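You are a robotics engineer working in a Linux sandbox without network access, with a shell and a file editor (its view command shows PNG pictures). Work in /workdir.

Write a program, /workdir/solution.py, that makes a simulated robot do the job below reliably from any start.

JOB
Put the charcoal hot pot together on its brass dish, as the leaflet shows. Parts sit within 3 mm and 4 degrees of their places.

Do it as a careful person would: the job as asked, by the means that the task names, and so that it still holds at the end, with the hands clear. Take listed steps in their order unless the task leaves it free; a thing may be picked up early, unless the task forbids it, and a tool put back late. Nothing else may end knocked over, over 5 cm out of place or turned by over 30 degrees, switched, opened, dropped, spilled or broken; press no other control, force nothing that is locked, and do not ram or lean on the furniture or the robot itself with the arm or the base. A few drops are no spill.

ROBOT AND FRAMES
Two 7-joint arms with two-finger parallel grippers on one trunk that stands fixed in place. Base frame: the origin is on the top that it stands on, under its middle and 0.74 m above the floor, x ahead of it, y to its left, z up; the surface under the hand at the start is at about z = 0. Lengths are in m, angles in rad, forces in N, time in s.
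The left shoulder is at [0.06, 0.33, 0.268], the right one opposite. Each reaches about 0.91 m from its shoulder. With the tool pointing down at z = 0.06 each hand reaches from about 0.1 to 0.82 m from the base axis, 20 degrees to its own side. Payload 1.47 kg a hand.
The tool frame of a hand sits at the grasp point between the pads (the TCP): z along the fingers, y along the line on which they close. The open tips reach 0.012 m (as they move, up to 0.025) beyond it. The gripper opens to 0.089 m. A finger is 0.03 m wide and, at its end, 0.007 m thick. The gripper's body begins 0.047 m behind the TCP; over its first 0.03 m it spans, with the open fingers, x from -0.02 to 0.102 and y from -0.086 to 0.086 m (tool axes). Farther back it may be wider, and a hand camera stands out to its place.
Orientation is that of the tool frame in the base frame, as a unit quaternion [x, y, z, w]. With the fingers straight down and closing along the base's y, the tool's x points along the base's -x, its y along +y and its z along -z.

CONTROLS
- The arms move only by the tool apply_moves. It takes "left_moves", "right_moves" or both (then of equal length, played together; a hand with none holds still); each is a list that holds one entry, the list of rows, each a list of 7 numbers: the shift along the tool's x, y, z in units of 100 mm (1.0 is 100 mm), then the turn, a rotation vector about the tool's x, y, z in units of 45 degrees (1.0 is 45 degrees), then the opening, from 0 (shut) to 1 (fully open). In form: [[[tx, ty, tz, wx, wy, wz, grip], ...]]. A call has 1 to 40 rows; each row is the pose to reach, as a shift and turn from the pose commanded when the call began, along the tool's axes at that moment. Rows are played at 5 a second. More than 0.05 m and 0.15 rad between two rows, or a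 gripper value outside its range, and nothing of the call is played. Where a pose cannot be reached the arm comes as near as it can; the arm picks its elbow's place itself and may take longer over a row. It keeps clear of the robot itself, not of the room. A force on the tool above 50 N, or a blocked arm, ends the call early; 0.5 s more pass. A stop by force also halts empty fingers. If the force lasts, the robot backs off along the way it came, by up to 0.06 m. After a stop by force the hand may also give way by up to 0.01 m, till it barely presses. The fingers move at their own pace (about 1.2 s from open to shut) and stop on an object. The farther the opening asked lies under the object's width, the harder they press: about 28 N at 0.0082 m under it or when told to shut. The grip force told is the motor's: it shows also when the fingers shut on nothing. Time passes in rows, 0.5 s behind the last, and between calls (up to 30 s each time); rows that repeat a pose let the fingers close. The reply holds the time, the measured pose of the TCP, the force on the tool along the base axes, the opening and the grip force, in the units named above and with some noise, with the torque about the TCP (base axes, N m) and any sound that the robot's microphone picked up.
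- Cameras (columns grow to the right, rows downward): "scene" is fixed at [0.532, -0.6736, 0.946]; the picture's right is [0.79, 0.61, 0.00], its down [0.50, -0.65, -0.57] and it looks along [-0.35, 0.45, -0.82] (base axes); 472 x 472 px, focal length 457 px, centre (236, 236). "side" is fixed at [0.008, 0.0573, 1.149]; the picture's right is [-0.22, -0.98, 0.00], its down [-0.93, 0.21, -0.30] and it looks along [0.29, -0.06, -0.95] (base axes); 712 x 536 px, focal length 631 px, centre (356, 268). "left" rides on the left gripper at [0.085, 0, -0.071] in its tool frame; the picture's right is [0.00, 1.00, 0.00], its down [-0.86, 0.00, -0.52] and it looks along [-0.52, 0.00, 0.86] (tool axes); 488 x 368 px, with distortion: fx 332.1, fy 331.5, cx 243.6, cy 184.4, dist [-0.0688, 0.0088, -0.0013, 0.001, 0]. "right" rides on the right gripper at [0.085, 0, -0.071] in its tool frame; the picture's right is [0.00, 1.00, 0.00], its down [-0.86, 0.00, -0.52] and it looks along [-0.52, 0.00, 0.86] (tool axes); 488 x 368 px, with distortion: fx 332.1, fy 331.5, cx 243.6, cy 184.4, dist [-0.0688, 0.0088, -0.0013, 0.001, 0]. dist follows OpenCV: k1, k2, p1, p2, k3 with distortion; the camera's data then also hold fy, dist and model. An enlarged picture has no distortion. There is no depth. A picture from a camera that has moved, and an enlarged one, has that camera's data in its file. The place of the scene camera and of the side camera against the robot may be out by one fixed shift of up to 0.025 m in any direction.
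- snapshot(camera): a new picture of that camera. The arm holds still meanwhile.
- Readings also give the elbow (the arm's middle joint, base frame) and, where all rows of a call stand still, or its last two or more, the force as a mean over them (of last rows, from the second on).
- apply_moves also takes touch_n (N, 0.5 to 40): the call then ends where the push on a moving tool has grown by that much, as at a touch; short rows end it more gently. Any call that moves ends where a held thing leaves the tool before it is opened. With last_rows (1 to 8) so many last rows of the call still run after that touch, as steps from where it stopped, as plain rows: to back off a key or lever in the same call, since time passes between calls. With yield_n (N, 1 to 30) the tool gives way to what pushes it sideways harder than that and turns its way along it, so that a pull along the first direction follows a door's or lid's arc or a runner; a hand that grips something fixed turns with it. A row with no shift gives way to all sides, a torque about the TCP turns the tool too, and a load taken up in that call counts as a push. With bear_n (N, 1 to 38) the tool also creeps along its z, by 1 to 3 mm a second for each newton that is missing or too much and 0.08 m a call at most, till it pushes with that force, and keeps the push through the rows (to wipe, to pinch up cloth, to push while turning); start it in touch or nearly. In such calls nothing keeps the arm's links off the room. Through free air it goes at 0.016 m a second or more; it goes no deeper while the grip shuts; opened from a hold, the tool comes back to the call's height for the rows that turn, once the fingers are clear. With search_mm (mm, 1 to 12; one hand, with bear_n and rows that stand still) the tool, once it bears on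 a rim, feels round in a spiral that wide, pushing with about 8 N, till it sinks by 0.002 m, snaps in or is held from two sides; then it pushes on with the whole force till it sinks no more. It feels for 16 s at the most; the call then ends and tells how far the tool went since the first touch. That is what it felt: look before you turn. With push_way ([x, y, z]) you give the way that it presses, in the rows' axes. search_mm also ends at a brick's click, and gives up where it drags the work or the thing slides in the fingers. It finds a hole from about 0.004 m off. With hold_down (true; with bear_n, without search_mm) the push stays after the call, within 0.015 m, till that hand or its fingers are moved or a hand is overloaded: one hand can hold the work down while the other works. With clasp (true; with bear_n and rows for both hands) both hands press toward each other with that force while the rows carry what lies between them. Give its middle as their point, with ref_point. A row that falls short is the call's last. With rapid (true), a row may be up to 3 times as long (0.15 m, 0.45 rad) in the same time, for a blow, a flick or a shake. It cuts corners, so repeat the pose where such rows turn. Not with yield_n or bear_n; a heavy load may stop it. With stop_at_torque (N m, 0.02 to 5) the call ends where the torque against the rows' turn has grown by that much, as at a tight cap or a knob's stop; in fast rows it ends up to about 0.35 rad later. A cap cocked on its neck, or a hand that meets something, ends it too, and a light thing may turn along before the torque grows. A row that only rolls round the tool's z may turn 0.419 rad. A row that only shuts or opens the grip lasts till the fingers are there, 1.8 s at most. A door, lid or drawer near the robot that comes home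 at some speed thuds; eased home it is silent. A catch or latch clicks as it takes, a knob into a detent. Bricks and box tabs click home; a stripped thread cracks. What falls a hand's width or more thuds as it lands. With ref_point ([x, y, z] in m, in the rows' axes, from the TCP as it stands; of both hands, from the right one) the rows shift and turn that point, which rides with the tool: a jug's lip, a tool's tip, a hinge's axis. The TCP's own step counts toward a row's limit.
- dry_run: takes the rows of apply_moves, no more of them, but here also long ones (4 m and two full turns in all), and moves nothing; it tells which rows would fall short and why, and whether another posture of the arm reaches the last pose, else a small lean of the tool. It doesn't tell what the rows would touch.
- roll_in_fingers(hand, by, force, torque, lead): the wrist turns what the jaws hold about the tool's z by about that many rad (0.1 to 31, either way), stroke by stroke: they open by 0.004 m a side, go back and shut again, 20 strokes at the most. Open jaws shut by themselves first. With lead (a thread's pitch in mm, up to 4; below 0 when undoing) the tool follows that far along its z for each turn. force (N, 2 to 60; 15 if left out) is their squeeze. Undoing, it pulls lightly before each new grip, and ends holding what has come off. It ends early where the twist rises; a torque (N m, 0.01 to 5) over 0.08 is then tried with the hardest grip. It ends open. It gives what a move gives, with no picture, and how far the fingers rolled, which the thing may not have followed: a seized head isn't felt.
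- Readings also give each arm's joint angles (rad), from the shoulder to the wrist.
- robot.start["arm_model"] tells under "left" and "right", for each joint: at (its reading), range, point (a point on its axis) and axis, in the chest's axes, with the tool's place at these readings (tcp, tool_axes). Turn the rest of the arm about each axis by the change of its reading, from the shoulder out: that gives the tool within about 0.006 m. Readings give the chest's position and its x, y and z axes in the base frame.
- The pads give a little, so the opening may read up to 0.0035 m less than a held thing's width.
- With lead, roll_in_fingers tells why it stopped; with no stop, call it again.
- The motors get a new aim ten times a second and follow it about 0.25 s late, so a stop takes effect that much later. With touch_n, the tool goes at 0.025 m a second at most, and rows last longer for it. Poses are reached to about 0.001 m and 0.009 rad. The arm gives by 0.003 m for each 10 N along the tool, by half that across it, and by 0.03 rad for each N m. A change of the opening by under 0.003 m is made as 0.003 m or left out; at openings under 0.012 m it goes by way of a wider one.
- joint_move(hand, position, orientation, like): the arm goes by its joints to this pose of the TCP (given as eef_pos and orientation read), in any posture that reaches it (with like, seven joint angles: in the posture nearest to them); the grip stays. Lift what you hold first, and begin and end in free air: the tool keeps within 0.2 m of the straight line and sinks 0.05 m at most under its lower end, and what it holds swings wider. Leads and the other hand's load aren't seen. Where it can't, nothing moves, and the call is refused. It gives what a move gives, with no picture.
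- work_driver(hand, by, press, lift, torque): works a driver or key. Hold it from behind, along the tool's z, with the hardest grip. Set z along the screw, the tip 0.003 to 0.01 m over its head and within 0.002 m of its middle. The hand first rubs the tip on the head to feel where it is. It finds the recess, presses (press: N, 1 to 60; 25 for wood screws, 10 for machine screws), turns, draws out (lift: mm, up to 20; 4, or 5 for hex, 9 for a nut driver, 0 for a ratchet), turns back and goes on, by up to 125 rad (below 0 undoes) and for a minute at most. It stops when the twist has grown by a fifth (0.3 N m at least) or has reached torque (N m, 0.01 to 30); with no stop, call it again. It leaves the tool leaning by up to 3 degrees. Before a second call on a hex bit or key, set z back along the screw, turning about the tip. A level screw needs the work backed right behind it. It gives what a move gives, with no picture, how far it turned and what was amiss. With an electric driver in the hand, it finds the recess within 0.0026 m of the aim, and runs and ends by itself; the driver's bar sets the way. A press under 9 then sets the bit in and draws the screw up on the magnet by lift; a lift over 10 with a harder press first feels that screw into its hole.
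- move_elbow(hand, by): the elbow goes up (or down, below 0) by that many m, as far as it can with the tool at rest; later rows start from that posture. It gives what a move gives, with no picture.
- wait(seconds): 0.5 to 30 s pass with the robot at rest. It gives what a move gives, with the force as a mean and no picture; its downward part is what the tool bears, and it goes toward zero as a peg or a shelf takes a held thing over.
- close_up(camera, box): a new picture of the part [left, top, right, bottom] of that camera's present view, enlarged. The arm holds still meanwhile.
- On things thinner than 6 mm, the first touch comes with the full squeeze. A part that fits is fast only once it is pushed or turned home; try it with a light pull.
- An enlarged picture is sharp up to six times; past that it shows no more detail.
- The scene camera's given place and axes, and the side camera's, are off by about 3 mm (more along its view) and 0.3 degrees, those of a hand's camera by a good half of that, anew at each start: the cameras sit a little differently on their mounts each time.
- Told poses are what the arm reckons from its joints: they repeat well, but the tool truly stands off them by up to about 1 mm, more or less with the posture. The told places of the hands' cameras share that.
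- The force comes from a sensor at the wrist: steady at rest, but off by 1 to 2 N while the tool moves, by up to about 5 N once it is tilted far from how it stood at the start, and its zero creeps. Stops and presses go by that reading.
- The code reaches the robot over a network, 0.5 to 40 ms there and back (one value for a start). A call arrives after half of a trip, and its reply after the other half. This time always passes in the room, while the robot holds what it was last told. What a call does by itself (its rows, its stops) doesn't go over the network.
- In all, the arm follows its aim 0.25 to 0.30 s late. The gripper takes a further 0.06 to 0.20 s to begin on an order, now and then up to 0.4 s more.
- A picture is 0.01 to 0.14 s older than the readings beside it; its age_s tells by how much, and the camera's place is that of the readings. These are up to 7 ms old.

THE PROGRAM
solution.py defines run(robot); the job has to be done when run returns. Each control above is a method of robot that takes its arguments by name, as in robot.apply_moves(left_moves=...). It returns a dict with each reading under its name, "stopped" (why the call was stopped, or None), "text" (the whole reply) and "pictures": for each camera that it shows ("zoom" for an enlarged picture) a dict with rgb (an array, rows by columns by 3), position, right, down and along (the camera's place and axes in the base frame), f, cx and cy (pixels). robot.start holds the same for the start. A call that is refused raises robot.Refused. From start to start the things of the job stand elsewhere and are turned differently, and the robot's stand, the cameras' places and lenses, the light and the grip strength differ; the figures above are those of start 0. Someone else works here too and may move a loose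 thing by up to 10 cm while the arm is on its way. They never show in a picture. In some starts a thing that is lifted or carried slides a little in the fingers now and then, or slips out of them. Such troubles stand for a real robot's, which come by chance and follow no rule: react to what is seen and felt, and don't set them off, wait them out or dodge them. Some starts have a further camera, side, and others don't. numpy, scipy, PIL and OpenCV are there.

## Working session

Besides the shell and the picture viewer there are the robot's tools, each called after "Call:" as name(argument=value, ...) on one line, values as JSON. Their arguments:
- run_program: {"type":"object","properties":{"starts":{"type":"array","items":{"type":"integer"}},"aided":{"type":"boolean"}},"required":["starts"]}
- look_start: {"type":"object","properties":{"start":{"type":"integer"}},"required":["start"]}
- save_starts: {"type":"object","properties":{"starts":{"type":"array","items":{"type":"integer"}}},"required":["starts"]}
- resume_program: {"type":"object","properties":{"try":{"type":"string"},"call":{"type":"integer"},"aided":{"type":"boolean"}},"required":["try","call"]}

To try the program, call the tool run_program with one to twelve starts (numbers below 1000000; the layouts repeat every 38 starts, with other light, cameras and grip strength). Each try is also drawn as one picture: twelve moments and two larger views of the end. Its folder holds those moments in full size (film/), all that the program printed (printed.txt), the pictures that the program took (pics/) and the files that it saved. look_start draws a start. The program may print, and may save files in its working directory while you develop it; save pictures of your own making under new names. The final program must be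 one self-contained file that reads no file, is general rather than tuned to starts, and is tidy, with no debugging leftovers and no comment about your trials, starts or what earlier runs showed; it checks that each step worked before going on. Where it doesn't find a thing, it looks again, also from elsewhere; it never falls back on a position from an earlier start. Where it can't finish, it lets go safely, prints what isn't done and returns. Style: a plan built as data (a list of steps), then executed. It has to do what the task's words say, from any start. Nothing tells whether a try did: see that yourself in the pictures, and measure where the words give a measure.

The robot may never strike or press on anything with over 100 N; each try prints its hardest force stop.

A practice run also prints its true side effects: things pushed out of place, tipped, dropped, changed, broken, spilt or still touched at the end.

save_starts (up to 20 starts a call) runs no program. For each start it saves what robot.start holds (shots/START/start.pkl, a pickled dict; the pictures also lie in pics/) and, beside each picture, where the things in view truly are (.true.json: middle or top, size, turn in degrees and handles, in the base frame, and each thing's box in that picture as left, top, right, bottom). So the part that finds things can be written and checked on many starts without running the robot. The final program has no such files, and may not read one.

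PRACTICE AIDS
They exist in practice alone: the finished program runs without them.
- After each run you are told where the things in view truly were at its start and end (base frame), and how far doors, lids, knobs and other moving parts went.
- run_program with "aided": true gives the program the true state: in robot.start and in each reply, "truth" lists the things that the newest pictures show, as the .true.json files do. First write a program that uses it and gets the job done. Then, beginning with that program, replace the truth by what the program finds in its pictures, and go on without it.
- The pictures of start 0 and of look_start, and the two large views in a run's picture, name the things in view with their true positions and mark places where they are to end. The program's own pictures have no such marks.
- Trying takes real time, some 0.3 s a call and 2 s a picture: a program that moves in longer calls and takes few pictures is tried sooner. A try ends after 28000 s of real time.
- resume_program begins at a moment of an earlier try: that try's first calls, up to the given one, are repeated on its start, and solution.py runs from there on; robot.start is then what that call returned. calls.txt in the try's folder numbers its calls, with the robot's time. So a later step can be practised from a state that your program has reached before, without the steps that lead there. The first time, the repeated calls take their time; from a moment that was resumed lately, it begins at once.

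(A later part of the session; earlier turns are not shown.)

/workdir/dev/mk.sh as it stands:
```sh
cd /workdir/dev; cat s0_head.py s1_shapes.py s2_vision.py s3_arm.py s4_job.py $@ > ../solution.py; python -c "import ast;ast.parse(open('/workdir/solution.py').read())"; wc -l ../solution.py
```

View /workdir/runs/027_start166/film.png

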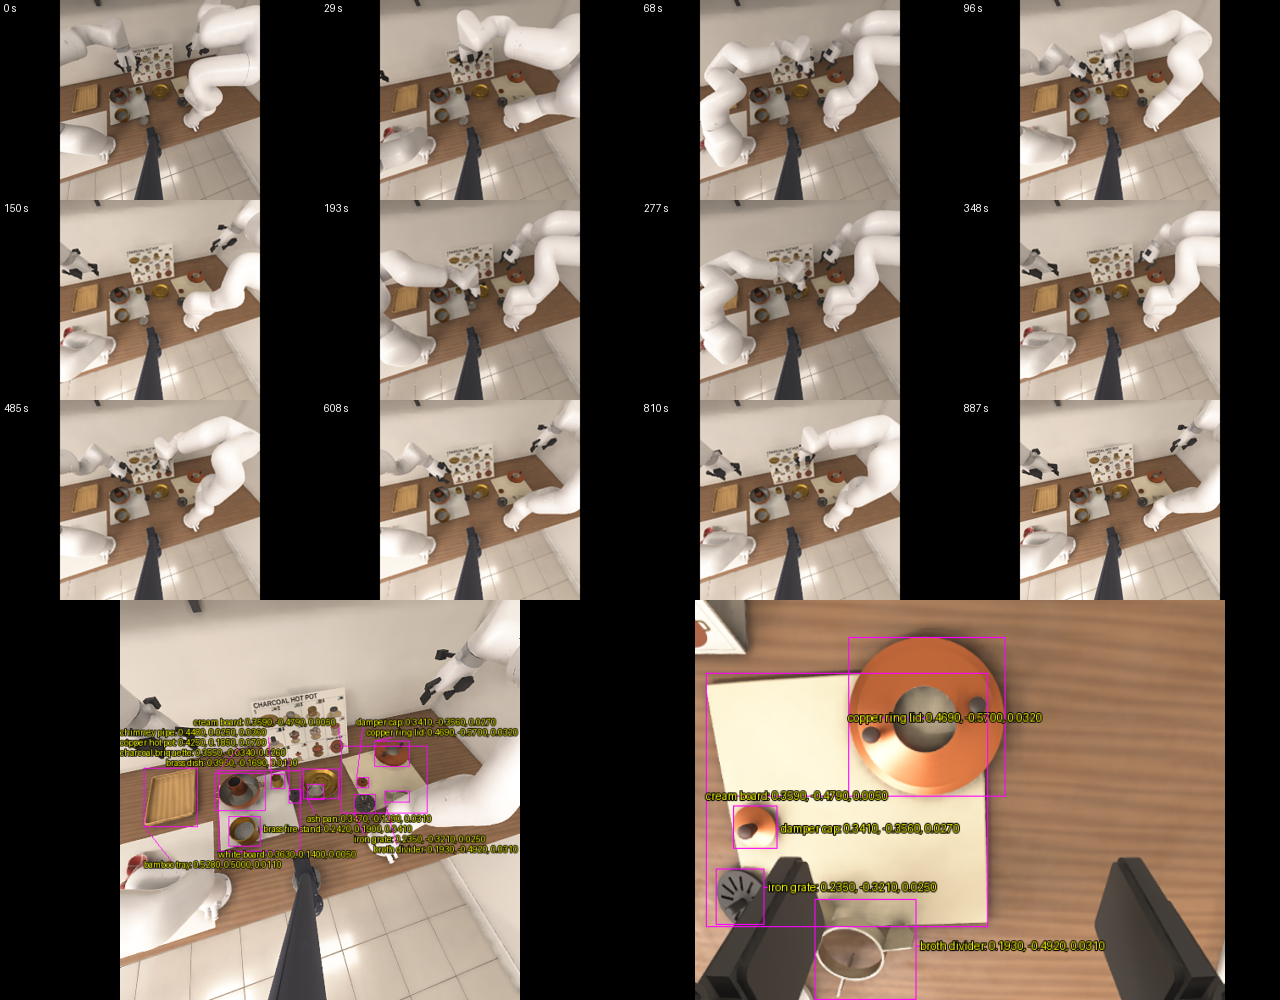

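```bash
cd /workdir/dev; cat s9_debug.py; cat rs.sh; ls; ls ../runs/027_start168 ../runs/027_start168/pics | head -30; tail -30 ../runs/027_start168/calls.txt | cut -c1-200
```

```text
# ---- development hooks (never in the final file)
import time as _t, pickle as _p, traceback as _tb, builtins as _b
_LOG=open('log.txt','w');_S=dict(t=0,n=0,t0=_t.time(),calls=0)
def _log(*a): _b.print(f"{_S['t']:6.1f} c{_S['calls']}",*a,file=_LOG,flush=True)
def print(*a): _log('PRINT',*a);_b.print(*[str(x)[:160] for x in a])
def _ps(p): return f"{(p[:3,3]*1000).round(1)} tilt {tilt_of(p)/DEG:.1f} yaw {yaw_of(p)/DEG:.1f}"
def _st(s): return f"{(s[:3]*1000).round(1)} {(s[3:]/DEG).round(1)}"
def _wrap(cls,name,after=None,before=None):
    f=getattr(cls,name)
    def g(*a,**k):
        if before: before(*a,**k)
        r=f(*a,**k)
        if after: after(r,*a,**k)
        return r
    setattr(cls,name,g)
def _read(r,arm,reply): _S['t']=reply.get('time',0);_S['last']=reply
_wrap(Arm,'read',_read)
def _look(v,arm,points=None):
    _S['n']+=1;v.n=_S['n'];v.who=arm.name[0]
    _p.dump(dict(png=cv2.imencode('.png',v.rgb)[1],f=v.focal,c=v.centre+.5,pose=v.camera,tool=v.tool,opening=arm.opening),open(f'v{v.n:03d}.pkl','wb'))
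_wrap(Arm,'look',_look)
_FITS=[]
_bf=best_fit
def best_fit(body,views,blockers=(),slack=FREE):
    t=_t.process_time();q,b=_bf(body,views,blockers,slack)
    _log(f"   fit#{len(_FITS)}",body.shape.name,[v.who+str(v.n) for v in views],f"q {q:.2f} n {sum(len(v.edges_of(b,blockers)) for v in views)} moved",_st(step_between(body,b)),f"{_t.process_time()-t:.1f}s")
    _FITS.append(dict(name=body.shape.name,guess=body.pose,pose=b.pose,q=q,views=[v.n for v in views],slack=slack,blockers=[(o.shape.name,o.pose) for o in [*blockers,*(views[0].fingers[2:] if views else [])]]))
    return q,b
_wrap(Job,'relate',lambda r,job,body,*a:_log('  relate',body.shape.name,r and _ps(inverse(job.seated(body.shape).pose)@r.pose)))
_wrap(Job,'locate',lambda r,job,s:_log(' located',s.name,_ps(r.pose),(middle_of(r)*1000).round(1)))
_wrap(Job,'fit_part',lambda r,job,p:_log(' DONE',p.name,'site',_ps(job.site),'window',round(wrap(job.window)/DEG,1),'offset',(job.offsets[p]*1000).round(1)))
_wrap(Job,'free_spot',lambda r,*a:_log(' spot',r.round(3)))
_wrap(Job,'choose_grasp',lambda r,job,arm,body,*a:_log(' grasp',arm.name,*(('pitch',round(tilt_of(r[1]@FLIP)/DEG),arm.polar(body.pose@r[1]).round(2),arm.polar(r[2]@r[1]).round(2),'tilt',round(tilt_of(r[2])/DEG)) if r else ['none'])))
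_wrap(Arm,'feel',lambda r,arm,goal,force,step:_log('  feel',r,'left',((goal[:3,3]-arm.pose[:3,3])*1000).round(1),'F',_S['last'][arm.name+'_ft_force'],str(_S['last']['stopped'])[:60]))
_wrap(Arm,'grip',lambda r,arm,o:o<.089 and _log('  grip',arm.name,round(o,4),arm.opening))
_wrap(Arm,'can_follow',lambda r,arm,o:r or _log('  cannot follow'))
_wrap(Sweep,'find',lambda r,sw,shape,*a,**k:_log('  sweep',shape.name,[(round(float(q),2),(middle_of(b)*1000).round().tolist(),round(tilt_of(b.pose)/DEG)) for q,b in r[:3]]))
_wrap(Job,'park',lambda r,job,arm:_log('  park',arm.name,np.round(arm.joints,2)))
_wrap(Arm,'unwind',lambda r,arm,p:_log('  UNWIND',arm.name,arm.is_at(p)))
_co=carry_out
def carry_out(job,step):
    _log('STEP',step.title)
    if _S.get('state'):
        s=_S.pop('state');N={x.name:x for x in [*SEATS,LEAFLET]};job.site=s['site'];job.built=[N[n] for n in s['built']];job.loose={N[n]:Body(N[n],p) for n,p in s['loose']}
        for a,c in zip(job.arms,s['cam']): a.camera_error=c
        job.offsets.update({N[n]:np.r_[o[:2],0] for n,o in s.get('offsets',{}).items()})
        job.window=s.get('window',yaw_of(job.site))
        if LEAFLET in job.loose: job.fixtures[LEAFLET]=job.loose.pop(LEAFLET);job.wall=cloud_of(job.fixtures[LEAFLET])[:,0].max()+.01
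    _p.dump(dict(site=job.site,window=job.window,offsets={p.name:o for p,o in job.offsets.items()},built=[s.name for s in job.built],loose=[(s.name,b.pose) for s,b in {**job.loose,**job.fixtures}.items() if s is not MAST],cam=[a.camera_error for a in job.arms],title=step.title),open(f"state{_S['calls']}.pkl",'wb'))
    r=_co(job,step)
    if 'truth' in _S:
        T=_S['truth'];d=np.array(T['brass dish']['centre'])
        _log(' TRUE',*[f"{n.split()[-1]}{((np.array(t['centre'])-d*(1,1,0))*1000).round().astype(int).tolist()}y{t['yaw']:.0f}t{t['tilt']}" for n,t in T.items() if length((t['centre']-d)[:2])<.03])
    if step.action.__name__=='calibrate': _log(' calib',[(a.camera_error*1000).round(2) for a in job.arms],_ps(job.site))
    return r
class _R:
    def __init__(s,r): s.r=r
    def __getattr__(s,k):
        f=getattr(s.r,k)
        if k in('start','Refused'): return f
        def g(**a):
            _S['calls']+=1
            r=f(**a)
            if r.get('truth'): _S.setdefault('truth',{}).update({t['name']:t for t in (r['truth']['things'] if isinstance(r['truth'],dict) else r['truth'])})
            if k=='apply_moves' and 'out of reach' in r['text']: _log('   SHORT',[r[n+'_eef_pos']+r[n+'_joint angles'] for n in('left','right') if n+'_moves' in a])
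            if k=='dry_run' and 'fall short' in r['text']: _log('   dry',r['text'][:200])
            if k=='apply_moves' and (r['stopped'] and 'touch_n' not in a or r.get('sound')): _log('   STOP',r['stopped'],r.get('sound'))
            return r
        return g
_run=run
def _resume(s):
    _S['state']=s;del PLAN[:[x.title for x in PLAN].index(s['title'])]
def run(robot):
    for n in('left','right'):
        if n not in robot.start['pictures']: robot.start['pictures'][n]=robot.snapshot(camera=n)['pictures'][n]
    try: _run(_R(robot))
    except Exception: _log(_tb.format_exc());raise
    finally:
        _p.dump(_FITS,open('fits.pkl','wb'));_b.print(f"robot {_S['t']:.0f}s real {_t.time()-_S['t0']:.0f}s cpu {_t.process_time():.0f}s pics {_S['n']}")
# rs.sh RUN CALL [extra.py]: build a solution that goes on from a saved state
cd /workdir/dev; python -c "
import sys;print('_resume(_p.loads(',repr(open('/workdir/runs/$1/state$2.pkl','rb').read()),'))')" > x_res.py; sh mk.sh s9_debug.py x_res.py $3
acc.py
bak010
bak015
bak021
bak027
base0.py
e1.py
e2.py
e3.py
e4.py
e5.py
ed.py
hw.py
hw2.py
hw3.py
lib.py
m.png
mk.sh
mont.py
mv.py
o1.txt
o2.txt
rings.py
rs.sh
s0_head.py
s1_shapes.py
s2_stub.py
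s2_vision.py
s3_arm.py
s4_job.py
s9_debug.py
sf.py
shapefit.py
st.py
t1.py
t2.py
t3.py
t4.py
t5.py
t6.py
t_survey.py
test_survey.py
v1.py
v2.py
v3.py
x1.py
x10.py
x11.py
x12.py
x13.py
x14.py
x15.py
x16.py
x17.py
x18.py
x2.py
x3.py
x4.py
x5.py
x6.py
x7.py
x8.py
x9.py
x_drop.py
x_lid.py
x_move.py
x_res.py
x_shift.py
../runs/027_start168:
calls.txt
film
film.png
pics
printed.txt
solution.py

../runs/027_start168/pics:
000_left.json
000_left.png
000_right.json
000_right.png
000_scene.json
000_scene.png
000_side.json
000_side.png
008_zoom.json
008_zoom.png
011_zoom.json
011_zoom.png
014_zoom.json
014_zoom.png
017_zoom.json
017_zoom.png
019_zoom.json
019_zoom.png
022_zoom.json
022_zoom.png
026_zoom.json
596 1280.8 s close_up
597 1291.6 s apply_moves
598 1293.2 s apply_moves
599 1293.5 s dry_run
600 1298.1 s apply_moves
601 1300.7 s apply_moves
602 1305.6 s apply_moves
603 1307.2 s apply_moves
604 1307.6 s dry_run
605 1312.2 s apply_moves
606 1313.7 s apply_moves
607 1313.8 s dry_run
608 1316.8 s apply_moves
609 1316.8 s close_up
610 1316.9 s dry_run
611 1320.1 s apply_moves
612 1320.1 s close_up
613 1320.8 s dry_run
614 1324.6 s apply_moves
615 1324.6 s close_up
616 1324.7 s dry_run
617 1327.5 s apply_moves
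618 1327.5 s close_up
619 1339.2 s apply_moves
620 1340.8 s apply_moves
621 1341.2 s dry_run
622 1345.8 s apply_moves
623 1348.4 s apply_moves
624 1353.5 s apply_moves
625 1355.0 s apply_moves
```

```bash
cd /workdir/dev; cat t4.py; cat mont.py; cat lib.py | head -60; sh mk.sh s9_debug.py
```

```text
from lib import *
from types import SimpleNamespace as NS
Arm.can_follow=lambda *a:True
S={}
def play(arm,poses,**k):
    P=[arm.pose]+poses;S['rows']+=len(poses)
    d=max(length((inverse(a)@b)[:3,3]) for a,b in zip(P,P[1:]));r=max(length(turn_of(inverse(a)@b)) for a,b in zip(P,P[1:]))
    if d>.05 or r>.15: S['ev'].append(f'ROW {d:.3f} {r:.3f}')
    bad=sum(arm.strain(p)==np.inf for p in poses)
    if bad: S['ev'].append(f"{S['at']}:strain{arm.name[0]}{bad}")
    c=clearance(np.vstack([arm.cloud(p) for p in poses[::2]]),job.other(arm).limbs(),.1);S['arm']=min(S['arm'],c)
    arm.pose=poses[-1];arm.opening=arm.asked_opening or S['w']
Arm.play=play;Arm.raise_elbow=lambda a:0
Arm.look=lambda a,p=None:NS(fingers=[])
import lib;lib.best_fit=lambda b,*a:(1,b)
Job.relate=lambda j,b,*a:b
_pk=Job.park
def park(j,a): S['ev'].append(f"{S['at']}:park{a.name[0]}");_pk(j,a)
Job.park=park
for n in map(int,sys.argv[1:]):
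    class R: start=pickle.load(open(f'../shots/{n}/start.pkl','rb'))
    T={t['name']:t for f in glob.glob(f'/workdir/shots/{n}/pics/*.true.json') for t in (lambda T:T['things'] if isinstance(T,dict) else T)(json.load(open(f)))}
    if 'brass dish' not in T: print(n,'no dish');continue
    job=Job(R());job.built=[DISH];S.update(rows=0,ev=[],arm=1,at='cal');t=time.time()
    job.site=frame((*T['brass dish']['centre'][:2],0),(0,0,n*1.3));job.loose={s:tbody(T[NT[s]]) for s in EASIEST_FIRST if NT[s] in T}
    if 'hot pot leaflet' in T: job.fixtures[LEAFLET]=Body(LEAFLET,frame((*T['hot pot leaflet']['centre'][:2],0),(0,0,(T['hot pot leaflet']['yaw']+90)*DEG))@frame((-.0965,0,0)))
    for a in job.arms: _pk(job,a)
    for a in job.arms:
        k=len(job.look_round(a,job.seated(DISH)))
        if k<3: S['ev'].append(f'round{a.name[0]}{k}')
    for s,part in PARTS.items():
        S['at']=s.name.split()[-1];S['w']=part.grips[0].width
        if s in job.loose:
          try:
            b=job.loose[s];m=middle_of(b)
            k=len(job.look_at(job.arm_for(m),m,.25+.7*s.height))
            if k<2: S['ev'].append(f"{S['at']}:look{k}")
            goals=[job.seated(s).pose@spun(t) for t in around(s.fold or 12)]
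            arm,goal=job.pick(b,part.grips[:1],lambda g:goals)
            job.insert(arm,goal);job.let_go(arm);job.side_views()
          except Trouble as e: S['ev'].append(f"{S['at']}:{e}");[setattr(a,'held',None) for a in job.arms]
          job.loose.pop(s,None)
        job.built.append(s);job.tried.clear()
    print(n,job.site[:2,3].round(2),len(T),'rows',S['rows'],'arm gap',round(S['arm']*1000),S['ev'],round(time.time()-t),flush=True)
import numpy as np,cv2
def mont(ims,path,cols=4,w=488,h=368,labels=None):
    out=[]
    for i,im in enumerate(ims):
        k=min(w/im.shape[1],h/im.shape[0]);t=cv2.resize(np.ascontiguousarray(im[...,::-1]),None,fx=k,fy=k,interpolation=cv2.INTER_AREA)[:h,:w]
        c=np.zeros((h,w,3),np.uint8);c[:t.shape[0],:t.shape[1]]=t
        cv2.putText(c,str(labels[i] if labels else i),(4,16),0,0.5,(0,0,255),2);out.append(c)
    while len(out)%cols: out.append(out[0]*0)
    cv2.imwrite(path,np.vstack([np.hstack(out[i:i+cols]) for i in range(0,len(out),cols)]))
import os
os.environ['OMP_NUM_THREADS']=os.environ['OPENBLAS_NUM_THREADS']='1'
for _f in ('s0_head','s1_shapes','s2_vision','s3_arm','s4_job'):
    if os.path.exists(f'/workdir/dev/{_f}.py'): exec(compile(open(f'/workdir/dev/{_f}.py').read(),f'/workdir/dev/{_f}.py','exec'))
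import pickle,glob,time,sys,json
from mont import mont
TN={'brass dish':DISH,'ash pan':PAN,'brass fire stand':STAND,'iron grate':GRATE,'charcoal briquette':BRIQUETTE,'copper hot pot':POT,'broth divider':DIVIDER,'copper ring lid':LID,'chimney pipe':PIPE,'damper cap':CAP}
NT={v:k for k,v in TN.items()}
def mkview(d): return View(d['picture'],d['pose'],d['tool'],d['opening'])
def err(body,t):
    c=min((apply(body.pose@spun(a),body.shape.middle+[0,0.0183*(body.shape is DIVIDER),0]) for a in around(3)),key=lambda c:length(c-t['centre']))
    f=body.shape.fold
    return ((c-t['centre'])*1000).round(1),round(tilt_of(body.pose)/DEG-t['tilt'],1),round(wrap(bearing(body.pose[:3,0])/DEG-t['yaw'],360/f),1) if f else 0
def draw(view,bodies,blockers=()):
    im=view.rgb.copy()
    for b in bodies:
        e=view.edges_of(b,blockers)
        if len(e)==0: continue
        e=moved_edges(b.pose,e);w=view.match(e,1)[2]
        for (x,y),q in zip(view.project(e[:,:3]),w): im[int(round(y)),int(round(x))]=(0,255,0) if q>.3 else (0,60,255)
    return im
def oldview(d,key='zoom',w=0.089):
    tool=np.eye(4);tool[:3,:3]=d['R'];tool[:3,3]=d['p']
    return View(d[key],camera_pose(d[key]),tool,d.get('w',w))
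def tbody(t):
    s=TN[t['name']];pose=frame(t['centre'],(0,0,t['yaw']*DEG))@frame(-s.middle-[0,0.0183*(s is DIVIDER),0])
    return Body(s,pose)
def tr(d,name=None):
    T=d['truth'];name=name or d['name']
    if isinstance(T,dict): return T if T.get('name')==name else T.get(name)
    return next((t for t in T if t['name']==name),None)
SN={s.name:s for s in [*NT,PALM,FINGER,LINK,LEAFLET,MAST]}
def rview(run,n):
    d=pickle.load(open(f'/workdir/runs/{run}/v{n:03d}.pkl','rb'))
    return View(dict(rgb=cv2.imdecode(d['png'],1),f=d['f'],cx=d['c'][0],cy=d['c'][1]),d['pose'],d['tool'],d['opening'])
def rfits(run): return pickle.load(open(f'/workdir/runs/{run}/fits.pkl','rb'))
def rfit(run,f):
    return Body(SN[f['name']],f['guess']),Body(SN[f['name']],f['pose']),[rview(run,n) for n in f['views']],[Body(SN[n],p) for n,p in f['blockers']]
def draw(view,bodies,blockers=()):
    im=view.rgb.copy()
    for b in bodies:
        e=view.edges_of(b,blockers)
        if len(e)==0: continue
        e=moved_edges(b.pose,e);w=view.match(e,1)[2]
        for (x,y),q in zip(np.round(view.project(e[:,:3])-.5).astype(int),w): im[y:y+2,x:x+2]=(0,255,0) if q>.3 else (0,60,255)
    return im
SN['hot pot']=DISH
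def rjob(run,call):
    n=int(run.split('start')[1])
    class R: start=pickle.load(open(f'/workdir/shots/{n%38}/start.pkl','rb'))
    job=Job(R());s=pickle.load(open(f'/workdir/runs/{run}/state{call}.pkl','rb'))
    job.site=s['site'];job.built=[SN[n] for n in s['built']];job.loose={SN[n]:Body(SN[n],p) for n,p in s['loose']}
    job.fixtures[LEAFLET]=job.loose.pop(LEAFLET);job.wall=cloud_of(job.fixtures[LEAFLET])[:,0].max()+.01
    return job
1794 ../solution.py
```

Call:
run_program(starts=[158,166,168,153,155,157,159,161], aided=true)

```text
start 158: the program ran to its end; ended at 953 s after 474 calls; force stops 0; side effects: none; picture: runs/028_start158/film.png
truly, at the start (base frame, m): brass dish middle [0.403, -0.161, 0.01], turned -88.0 degrees; ash pan middle [0.206, 0.029, 0.023], turned -124.0 degrees; brass fire stand middle [0.187, 0.17, 0.039], turned 24.0 degrees; iron grate middle [0.274, -0.35, 0.025], turned -101.0 degrees; charcoal briquette middle [0.341, 0.039, 0.03], turned -126.0 degrees; copper hot pot middle [0.495, 0.233, 0.07], turned -29.0 degrees; broth divider middle [0.166, -0.586, 0.026], turned 114.0 degrees; copper ring lid middle [0.487, -0.588, 0.03], turned -63.0 degrees; chimney pipe middle [0.435, -0.054, 0.032], turned -5.0 degrees; damper cap middle [0.423, -0.304, 0.023], turned 100.0 degrees; white board middle [0.363, 0.14, 0.005], turned -90.0 degrees; hot pot leaflet middle [0.647, -0.14, 0.133], turned -92.0 degrees; cream board middle [0.356, -0.474, 0.005], turned -92.0 degrees
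truly, at the end (base frame, m): brass dish middle [0.403, -0.161, 0.01], turned -88.0 degrees; ash pan middle [0.403, -0.161, 0.018], turned -124.0 degrees; brass fire stand middle [0.403, -0.161, 0.036], turned 83.0 degrees; iron grate middle [0.403, -0.161, 0.06], turned -66.0 degrees; charcoal briquette middle [0.404, -0.161, 0.071], turned -156.0 degrees; copper hot pot middle [0.403, -0.161, 0.117], turned -96.0 degrees; broth divider middle [0.386, -0.159, 0.094], turned 84.0 degrees; copper ring lid middle [0.402, -0.161, 0.141], turned 84.0 degrees; chimney pipe middle [0.403, -0.161, 0.191], turned 130.0 degrees; damper cap middle [0.403, -0.161, 0.227], turned -177.0 degrees; cream board middle [0.356, -0.474, 0.005], turned -92.0 degrees; white board middle [0.363, 0.14, 0.005], turned -90.0 degrees; bamboo tray middle [0.528, 0.5, 0.011], turned -90.0 degrees
fit the ring lid: the ring lid does not keep still in the fingers
The hot pot is put together.
robot 953s real 1165s cpu 226s pics 139

start 166: the program ran to its end; ended at 939 s after 476 calls; force stops 0; side effects: none; picture: runs/028_start166/film.png
truly, at the start (base frame, m): brass dish middle [0.395, -0.169, 0.01], turned -86.0 degrees; ash pan middle [0.162, 0.037, 0.013], turned 0.0 degrees; brass fire stand middle [0.242, 0.19, 0.041], turned 4.0 degrees; iron grate middle [0.235, -0.321, 0.025], turned 86.0 degrees; charcoal briquette middle [0.355, -0.034, 0.026], turned 65.0 degrees; copper hot pot middle [0.425, 0.185, 0.07], turned -90.0 degrees; copper ring lid middle [0.469, -0.57, 0.032], turned -75.0 degrees; chimney pipe middle [0.448, 0.025, 0.036], turned -90.0 degrees; damper cap middle [0.341, -0.356, 0.027], turned 106.0 degrees; white board middle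 [0.363, 0.14, 0.005], turned -90.0 degrees; hot pot leaflet middle [0.646, -0.157, 0.133], turned -92.0 degrees; cream board middle [0.359, -0.479, 0.005], turned -87.0 degrees
truly, at the end (base frame, m): brass dish middle [0.395, -0.169, 0.01], turned -86.0 degrees; ash pan middle [0.395, -0.169, 0.018], turned -1.0 degrees; brass fire stand middle [0.394, -0.169, 0.036], turned 3.0 degrees; iron grate middle [0.395, -0.169, 0.06], turned 92.0 degrees; charcoal briquette middle [0.395, -0.169, 0.071], turned 63.0 degrees; copper hot pot middle [0.395, -0.169, 0.117], turned -177.0 degrees; copper ring lid middle [0.395, -0.17, 0.141], turned 3.0 degrees; chimney pipe middle [0.395, -0.169, 0.191], turned -117.0 degrees; damper cap middle [0.395, -0.169, 0.227], turned 132.0 degrees; white board middle [0.363, 0.14, 0.005], turned -90.0 degrees; cream board middle [0.359, -0.479, 0.005], turned -87.0 degrees; bamboo tray middle [0.528, 0.5, 0.011], turned -90.0 degrees
fit the iron grate: the iron grate has moved
fit the charcoal briquette: the left hand was stopped in row 8 (left hand): the held thing left the tool; the commanded pose is now the measured one
The hot pot is put together.
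robot 939s real 1090s cpu 200s pics 135

start 168: the program ran to its end; ended at 816 s after 409 calls; force stops 0; side effects: none; picture: runs/028_start168/film.png
truly, at the start (base frame, m): brass dish middle [0.337, -0.084, 0.01], turned -170.0 degrees; ash pan middle [0.16, 0.167, 0.013], turned -119.0 degrees; brass fire stand middle [0.229, 0.315, 0.041], turned 50.0 degrees; iron grate middle [0.231, -0.365, 0.025], turned 80.0 degrees; charcoal briquette middle [0.34, 0.134, 0.03], turned -91.0 degrees; copper hot pot middle [0.434, 0.331, 0.07], turned -113.0 degrees; broth divider middle [0.217, -0.524, 0.029], turned -95.0 degrees; copper ring lid middle [0.511, -0.474, 0.032], turned -61.0 degrees; chimney pipe middle [0.44, 0.138, 0.036], turned -91.0 degrees; damper cap middle [0.483, -0.27, 0.027], turned 33.0 degrees; white board middle [0.357, 0.254, 0.005], turned -91.0 degrees; hot pot leaflet middle [0.637, -0.028, 0.133], turned -89.0 degrees; cream board middle [0.36, -0.41, 0.005], turned -89.0 degrees
truly, at the end (base frame, m): brass dish middle [0.337, -0.084, 0.01], turned -170.0 degrees; ash pan middle [0.337, -0.084, 0.018], turned -119.0 degrees; brass fire stand middle [0.336, -0.085, 0.036], turned -101.0 degrees; iron grate middle [0.336, -0.085, 0.06], turned 139.0 degrees; charcoal briquette middle [0.336, -0.086, 0.071], turned -100.0 degrees; copper hot pot middle [0.337, -0.084, 0.117], turned -101.0 degrees; broth divider middle [0.331, -0.066, 0.094], turned 19.0 degrees; copper ring lid middle [0.336, -0.084, 0.141], turned -101.0 degrees; chimney pipe middle [0.336, -0.083, 0.191], turned -131.0 degrees; damper cap middle [0.336, -0.083, 0.227], turned 49.0 degrees; white board middle [0.357, 0.254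, 0.005], turned -91.0 degrees; cream board middle [0.36, -0.41, 0.005], turned -89.0 degrees; bamboo tray middle [0.528, 0.6, 0.011], turned -90.0 degrees
The hot pot is put together.
robot 816s real 1021s cpu 206s pics 124

start 153: the program ran to its end; ended at 774 s after 390 calls; force stops 0; side effects: none; picture: runs/028_start153/film.png
truly, at the start (base frame, m): brass dish middle [0.362, 0.119, 0.01], turned -64.0 degrees; ash pan middle [0.212, 0.341, 0.023], turned -39.0 degrees; brass fire stand middle [0.199, 0.538, 0.041], turned 82.0 degrees; iron grate middle [0.191, -0.135, 0.025], turned -162.0 degrees; charcoal briquette middle [0.357, 0.317, 0.03], turned -145.0 degrees; copper hot pot middle [0.476, 0.53, 0.07], turned -57.0 degrees; broth divider middle [0.236, -0.305, 0.033], turned 15.0 degrees; copper ring lid middle [0.47, -0.295, 0.031], turned -162.0 degrees; chimney pipe middle [0.488, 0.302, 0.036], turned 129.0 degrees; damper cap middle [0.315, -0.049, 0.027], turned 2.0 degrees; hot pot leaflet middle [0.648, 0.114, 0.133], turned -90.0 degrees; white board middle [0.358, 0.457, 0.005], turned -89.0 degrees; cream board middle [0.339, -0.206, 0.005], turned -82.0 degrees
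truly, at the end (base frame, m): brass dish middle [0.362, 0.119, 0.01], turned -64.0 degrees; ash pan middle [0.362, 0.119, 0.018], turned -69.0 degrees; brass fire stand middle [0.363, 0.119, 0.036], turned 50.0 degrees; iron grate middle [0.363, 0.119, 0.06], turned -160.0 degrees; charcoal briquette middle [0.363, 0.119, 0.071], turned 169.0 degrees; copper hot pot middle [0.363, 0.119, 0.117], turned -129.0 degrees; broth divider middle [0.349, 0.131, 0.094], turned 51.0 degrees; copper ring lid middle [0.362, 0.119, 0.141], turned -129.0 degrees; chimney pipe middle [0.362, 0.119, 0.191], turned 86.0 degrees; damper cap middle [0.362, 0.119, 0.227], turned 24.0 degrees; white board middle [0.358, 0.457, 0.005], turned -89.0 degrees; cream board middle [0.339, -0.206, 0.005], turned -82.0 degrees; bamboo tray middle [0.528, 0.8, 0.011], turned -90.0 degrees
The hot pot is put together.
robot 774s real 961s cpu 183s pics 116

start 155: the program ran to its end; ended at 1021 s after 493 calls; force stops 0; side effects: none; picture: runs/028_start155/film.png
truly, at the start (base frame, m): brass dish middle [0.428, -0.203, 0.01], turned 98.0 degrees; ash pan middle [0.213, 0.086, 0.023], turned -178.0 degrees; brass fire stand middle [0.171, 0.222, 0.037], turned -100.0 degrees; iron grate middle [0.194, -0.36, 0.023], turned 165.0 degrees; charcoal briquette middle [0.336, 0.006, 0.03], turned 88.0 degrees; copper hot pot middle [0.394, 0.238, 0.07], turned 113.0 degrees; broth divider middle [0.171, -0.569, 0.026], turned 115.0 degrees; copper ring lid middle [0.471, -0.542, 0.032], turned -165.0 degrees; chimney pipe middle [0.483, 0.017, 0.036], turned 163.0 degrees; damper cap middle [0.442, -0.348, 0.027], turned 70.0 degrees; cream board middle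 [0.363, -0.494, 0.005], turned -91.0 degrees; hot pot leaflet middle [0.638, -0.196, 0.133], turned -90.0 degrees; white board middle [0.361, 0.156, 0.005], turned -90.0 degrees
truly, at the end (base frame, m): brass dish middle [0.428, -0.203, 0.01], turned 98.0 degrees; ash pan middle [0.428, -0.203, 0.018], turned 179.0 degrees; brass fire stand middle [0.428, -0.204, 0.036], turned 123.0 degrees; iron grate middle [0.428, -0.204, 0.06], turned -147.0 degrees; charcoal briquette middle [0.428, -0.204, 0.071], turned 64.0 degrees; copper hot pot middle [0.428, -0.203, 0.117], turned 123.0 degrees; broth divider middle [0.414, -0.213, 0.094], turned 123.0 degrees; copper ring lid middle [0.428, -0.203, 0.141], turned -57.0 degrees; chimney pipe middle [0.429, -0.203, 0.191], turned 138.0 degrees; damper cap middle [0.429, -0.203, 0.227], turned 161.0 degrees; white board middle [0.361, 0.156, 0.005], turned -90.0 degrees; cream board middle [0.363, -0.494, 0.005], turned -91.0 degrees; bamboo tray middle [0.528, 0.5, 0.011], turned -90.0 degrees
fit the fire stand: the left hand was stopped in row 4 (left hand): the held thing left the tool; the commanded pose is now the measured one
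fit the copper pot: the left hand was stopped in row 9 (left hand): the held thing left the tool; the commanded pose is now the measured one
The hot pot is put together.
robot 1021s real 1220s cpu 264s pics 140

start 157: the program ran to its end; ended at 951 s after 499 calls; force stops 0; side effects: none; picture: runs/028_start157/film.png
truly, at the start (base frame, m): brass dish middle [0.385, 0.0, 0.01], turned 155.0 degrees; ash pan middle [0.164, 0.201, 0.018], turned 83.0 degrees; brass fire stand middle [0.217, 0.347, 0.041], turned 125.0 degrees; iron grate middle [0.153, -0.2, 0.02], turned 25.0 degrees; charcoal briquette middle [0.326, 0.196, 0.03], turned -134.0 degrees; copper hot pot middle [0.455, 0.418, 0.07], turned -91.0 degrees; broth divider middle [0.221, -0.422, 0.031], turned -113.0 degrees; copper ring lid middle [0.475, -0.453, 0.029], turned 109.0 degrees; chimney pipe middle [0.487, 0.211, 0.036], turned 20.0 degrees; damper cap middle [0.454, -0.192, 0.027], turned -89.0 degrees; hot pot leaflet middle [0.647, 0.078, 0.133], turned -89.0 degrees; white board middle [0.352, 0.342, 0.005], turned -88.0 degrees; cream board middle [0.346, -0.315, 0.005], turned -94.0 degrees
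truly, at the end (base frame, m): brass dish middle [0.385, 0.0, 0.01], turned 155.0 degrees; ash pan middle [0.384, 0.0, 0.018], turned 116.0 degrees; brass fire stand middle [0.385, -0.001, 0.036], turned 72.0 degrees; iron grate middle [0.385, -0.001, 0.06], turned 13.0 degrees; charcoal briquette middle [0.386, -0.001, 0.071], turned -107.0 degrees; copper hot pot middle [0.386, 0.0, 0.117], turned -107.0 degrees; broth divider middle [0.399, 0.012, 0.094], turned -47.0 degrees; copper ring lid middle [0.385, -0.001, 0.141], turned 73.0 degrees; chimney pipe middle [0.386, -0.001, 0.191], turned 2.0 degrees; damper cap middle [0.385, -0.001, 0.227], turned -76.0 degrees; white board middle [0.352, 0.342, 0.005], turned -88.0 degrees; cream board middle [0.346, -0.315, 0.005], turned -94.0 degrees; bamboo tray middle [0.528, 0.7, 0.011], turned -90.0 degrees
fit the fire stand: the left hand was stopped in row 10 (left hand): the held thing left the tool; the commanded pose is now the measured one
fit the fire stand: neither hand has a way to take the fire stand as it lies
The hot pot is put together.
robot 952s real 1134s cpu 201s pics 140

start 159: the program ran to its end; ended at 1376 s after 643 calls; force stops 1, the hardest at 50 N; side effects: none; picture: runs/028_start159/film.png
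truly, at the start (base frame, m): brass dish middle [0.4, -0.05, 0.01], turned 74.0 degrees; ash pan middle [0.199, 0.15, 0.022], turned 36.0 degrees; brass fire stand middle [0.222, 0.337, 0.041], turned -130.0 degrees; iron grate middle [0.273, -0.225, 0.025], turned 173.0 degrees; charcoal briquette middle [0.304, 0.108, 0.03], turned 28.0 degrees; copper hot pot middle [0.513, 0.33, 0.07], turned -150.0 degrees; broth divider middle [0.245, -0.43, 0.033], turned -169.0 degrees; copper ring lid middle [0.46, -0.481, 0.031], turned 79.0 degrees; chimney pipe middle [0.46, 0.126, 0.036], turned -176.0 degrees; damper cap middle [0.421, -0.271, 0.027], turned -86.0 degrees; hot pot leaflet middle [0.649, -0.114, 0.133], turned -90.0 degrees; white board middle [0.363, 0.24, 0.005], turned -90.0 degrees; cream board middle [0.357, -0.367, 0.005], turned -89.0 degrees
truly, at the end (base frame, m): brass dish middle [0.4, -0.05, 0.01], turned 74.0 degrees; ash pan middle [0.4, -0.049, 0.018], turned 65.0 degrees; brass fire stand middle [0.4, -0.049, 0.036], turned 80.0 degrees; iron grate middle [0.4, -0.049, 0.06], turned -159.0 degrees; charcoal briquette middle [0.399, -0.05, 0.071], turned 20.0 degrees; copper hot pot middle [0.401, -0.048, 0.117], turned -100.0 degrees; broth divider middle [0.383, -0.042, 0.094], turned 75.0 degrees; copper ring lid middle [0.402, -0.045, 0.146], turned 80.0 degrees; chimney pipe middle [0.475, -0.435, 0.036], turned 154.0 degrees; damper cap middle [0.421, -0.271, 0.027], turned -86.0 degrees; cream board middle [0.357, -0.367, 0.005], turned -89.0 degrees; white board middle [0.363, 0.24, 0.005], turned -90.0 degrees; bamboo tray middle [0.528, 0.6, 0.011], turned -90.0 degrees
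fit the chimney pipe: the chimney pipe does not sit in its place
fit the chimney pipe: the chimney pipe does not sit in its place
fit the chimney pipe: the ring lid has left its seat
fit the chimney pipe: neither hand has a way to take the ring lid as it lies
fit the chimney pipe: neither hand has a way to take the ring lid as it lies
fit the chimney pipe: neither hand has a way to take the ring lid as it lies
fit the chimney pipe: neither hand has a way to take the ring lid as it lies
fit the chimney pipe: neither hand has a way to take the ring lid as it lies
Not done: fit the chimney pipe; fit the damper cap; take the hands clear
robot 1376s real 1539s cpu 330s pics 164

start 161: the program ran to its end; ended at 818 s after 402 calls; force stops 0; side effects: none; picture: runs/028_start161/film.png
truly, at the start (base frame, m): brass dish middle [0.362, -0.166, 0.01], turned -177.0 degrees; ash pan middle [0.142, -0.019, 0.013], turned 57.0 degrees; brass fire stand middle [0.207, 0.211, 0.041], turned 12.0 degrees; iron grate middle [0.192, -0.395, 0.024], turned -47.0 degrees; charcoal briquette middle [0.361, 0.009, 0.03], turned 0.0 degrees; copper hot pot middle [0.398, 0.244, 0.07], turned 96.0 degrees; broth divider middle [0.206, -0.586, 0.029], turned -82.0 degrees; copper ring lid middle [0.492, -0.644, 0.029], turned -176.0 degrees; chimney pipe middle [0.433, 0.007, 0.036], turned -92.0 degrees; damper cap middle [0.366, -0.369, 0.027], turned 85.0 degrees; white board middle [0.352, 0.124, 0.005], turned -92.0 degrees; hot pot leaflet middle [0.649, -0.156, 0.133], turned -90.0 degrees; cream board middle [0.362, -0.518, 0.005], turned -88.0 degrees
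truly, at the end (base frame, m): brass dish middle [0.362, -0.166, 0.01], turned -177.0 degrees; ash pan middle [0.363, -0.166, 0.018], turned 27.0 degrees; brass fire stand middle [0.362, -0.166, 0.036], turned -48.0 degrees; iron grate middle [0.362, -0.166, 0.06], turned -18.0 degrees; charcoal briquette middle [0.361, -0.167, 0.071], turned -48.0 degrees; copper hot pot middle [0.362, -0.167, 0.117], turned -48.0 degrees; broth divider middle [0.378, -0.154, 0.094], turned -48.0 degrees; copper ring lid middle [0.362, -0.167, 0.141], turned -48.0 degrees; chimney pipe middle [0.362, -0.166, 0.191], turned -111.0 degrees; damper cap middle [0.363, -0.165, 0.227], turned 131.0 degrees; cream board middle [0.362, -0.518, 0.005], turned -88.0 degrees; white board middle [0.352, 0.124, 0.005], turned -92.0 degrees; bamboo tray middle [0.528, 0.5, 0.011], turned -90.0 degrees
The hot pot is put together.
robot 818s real 1033s cpu 202s pics 122
```

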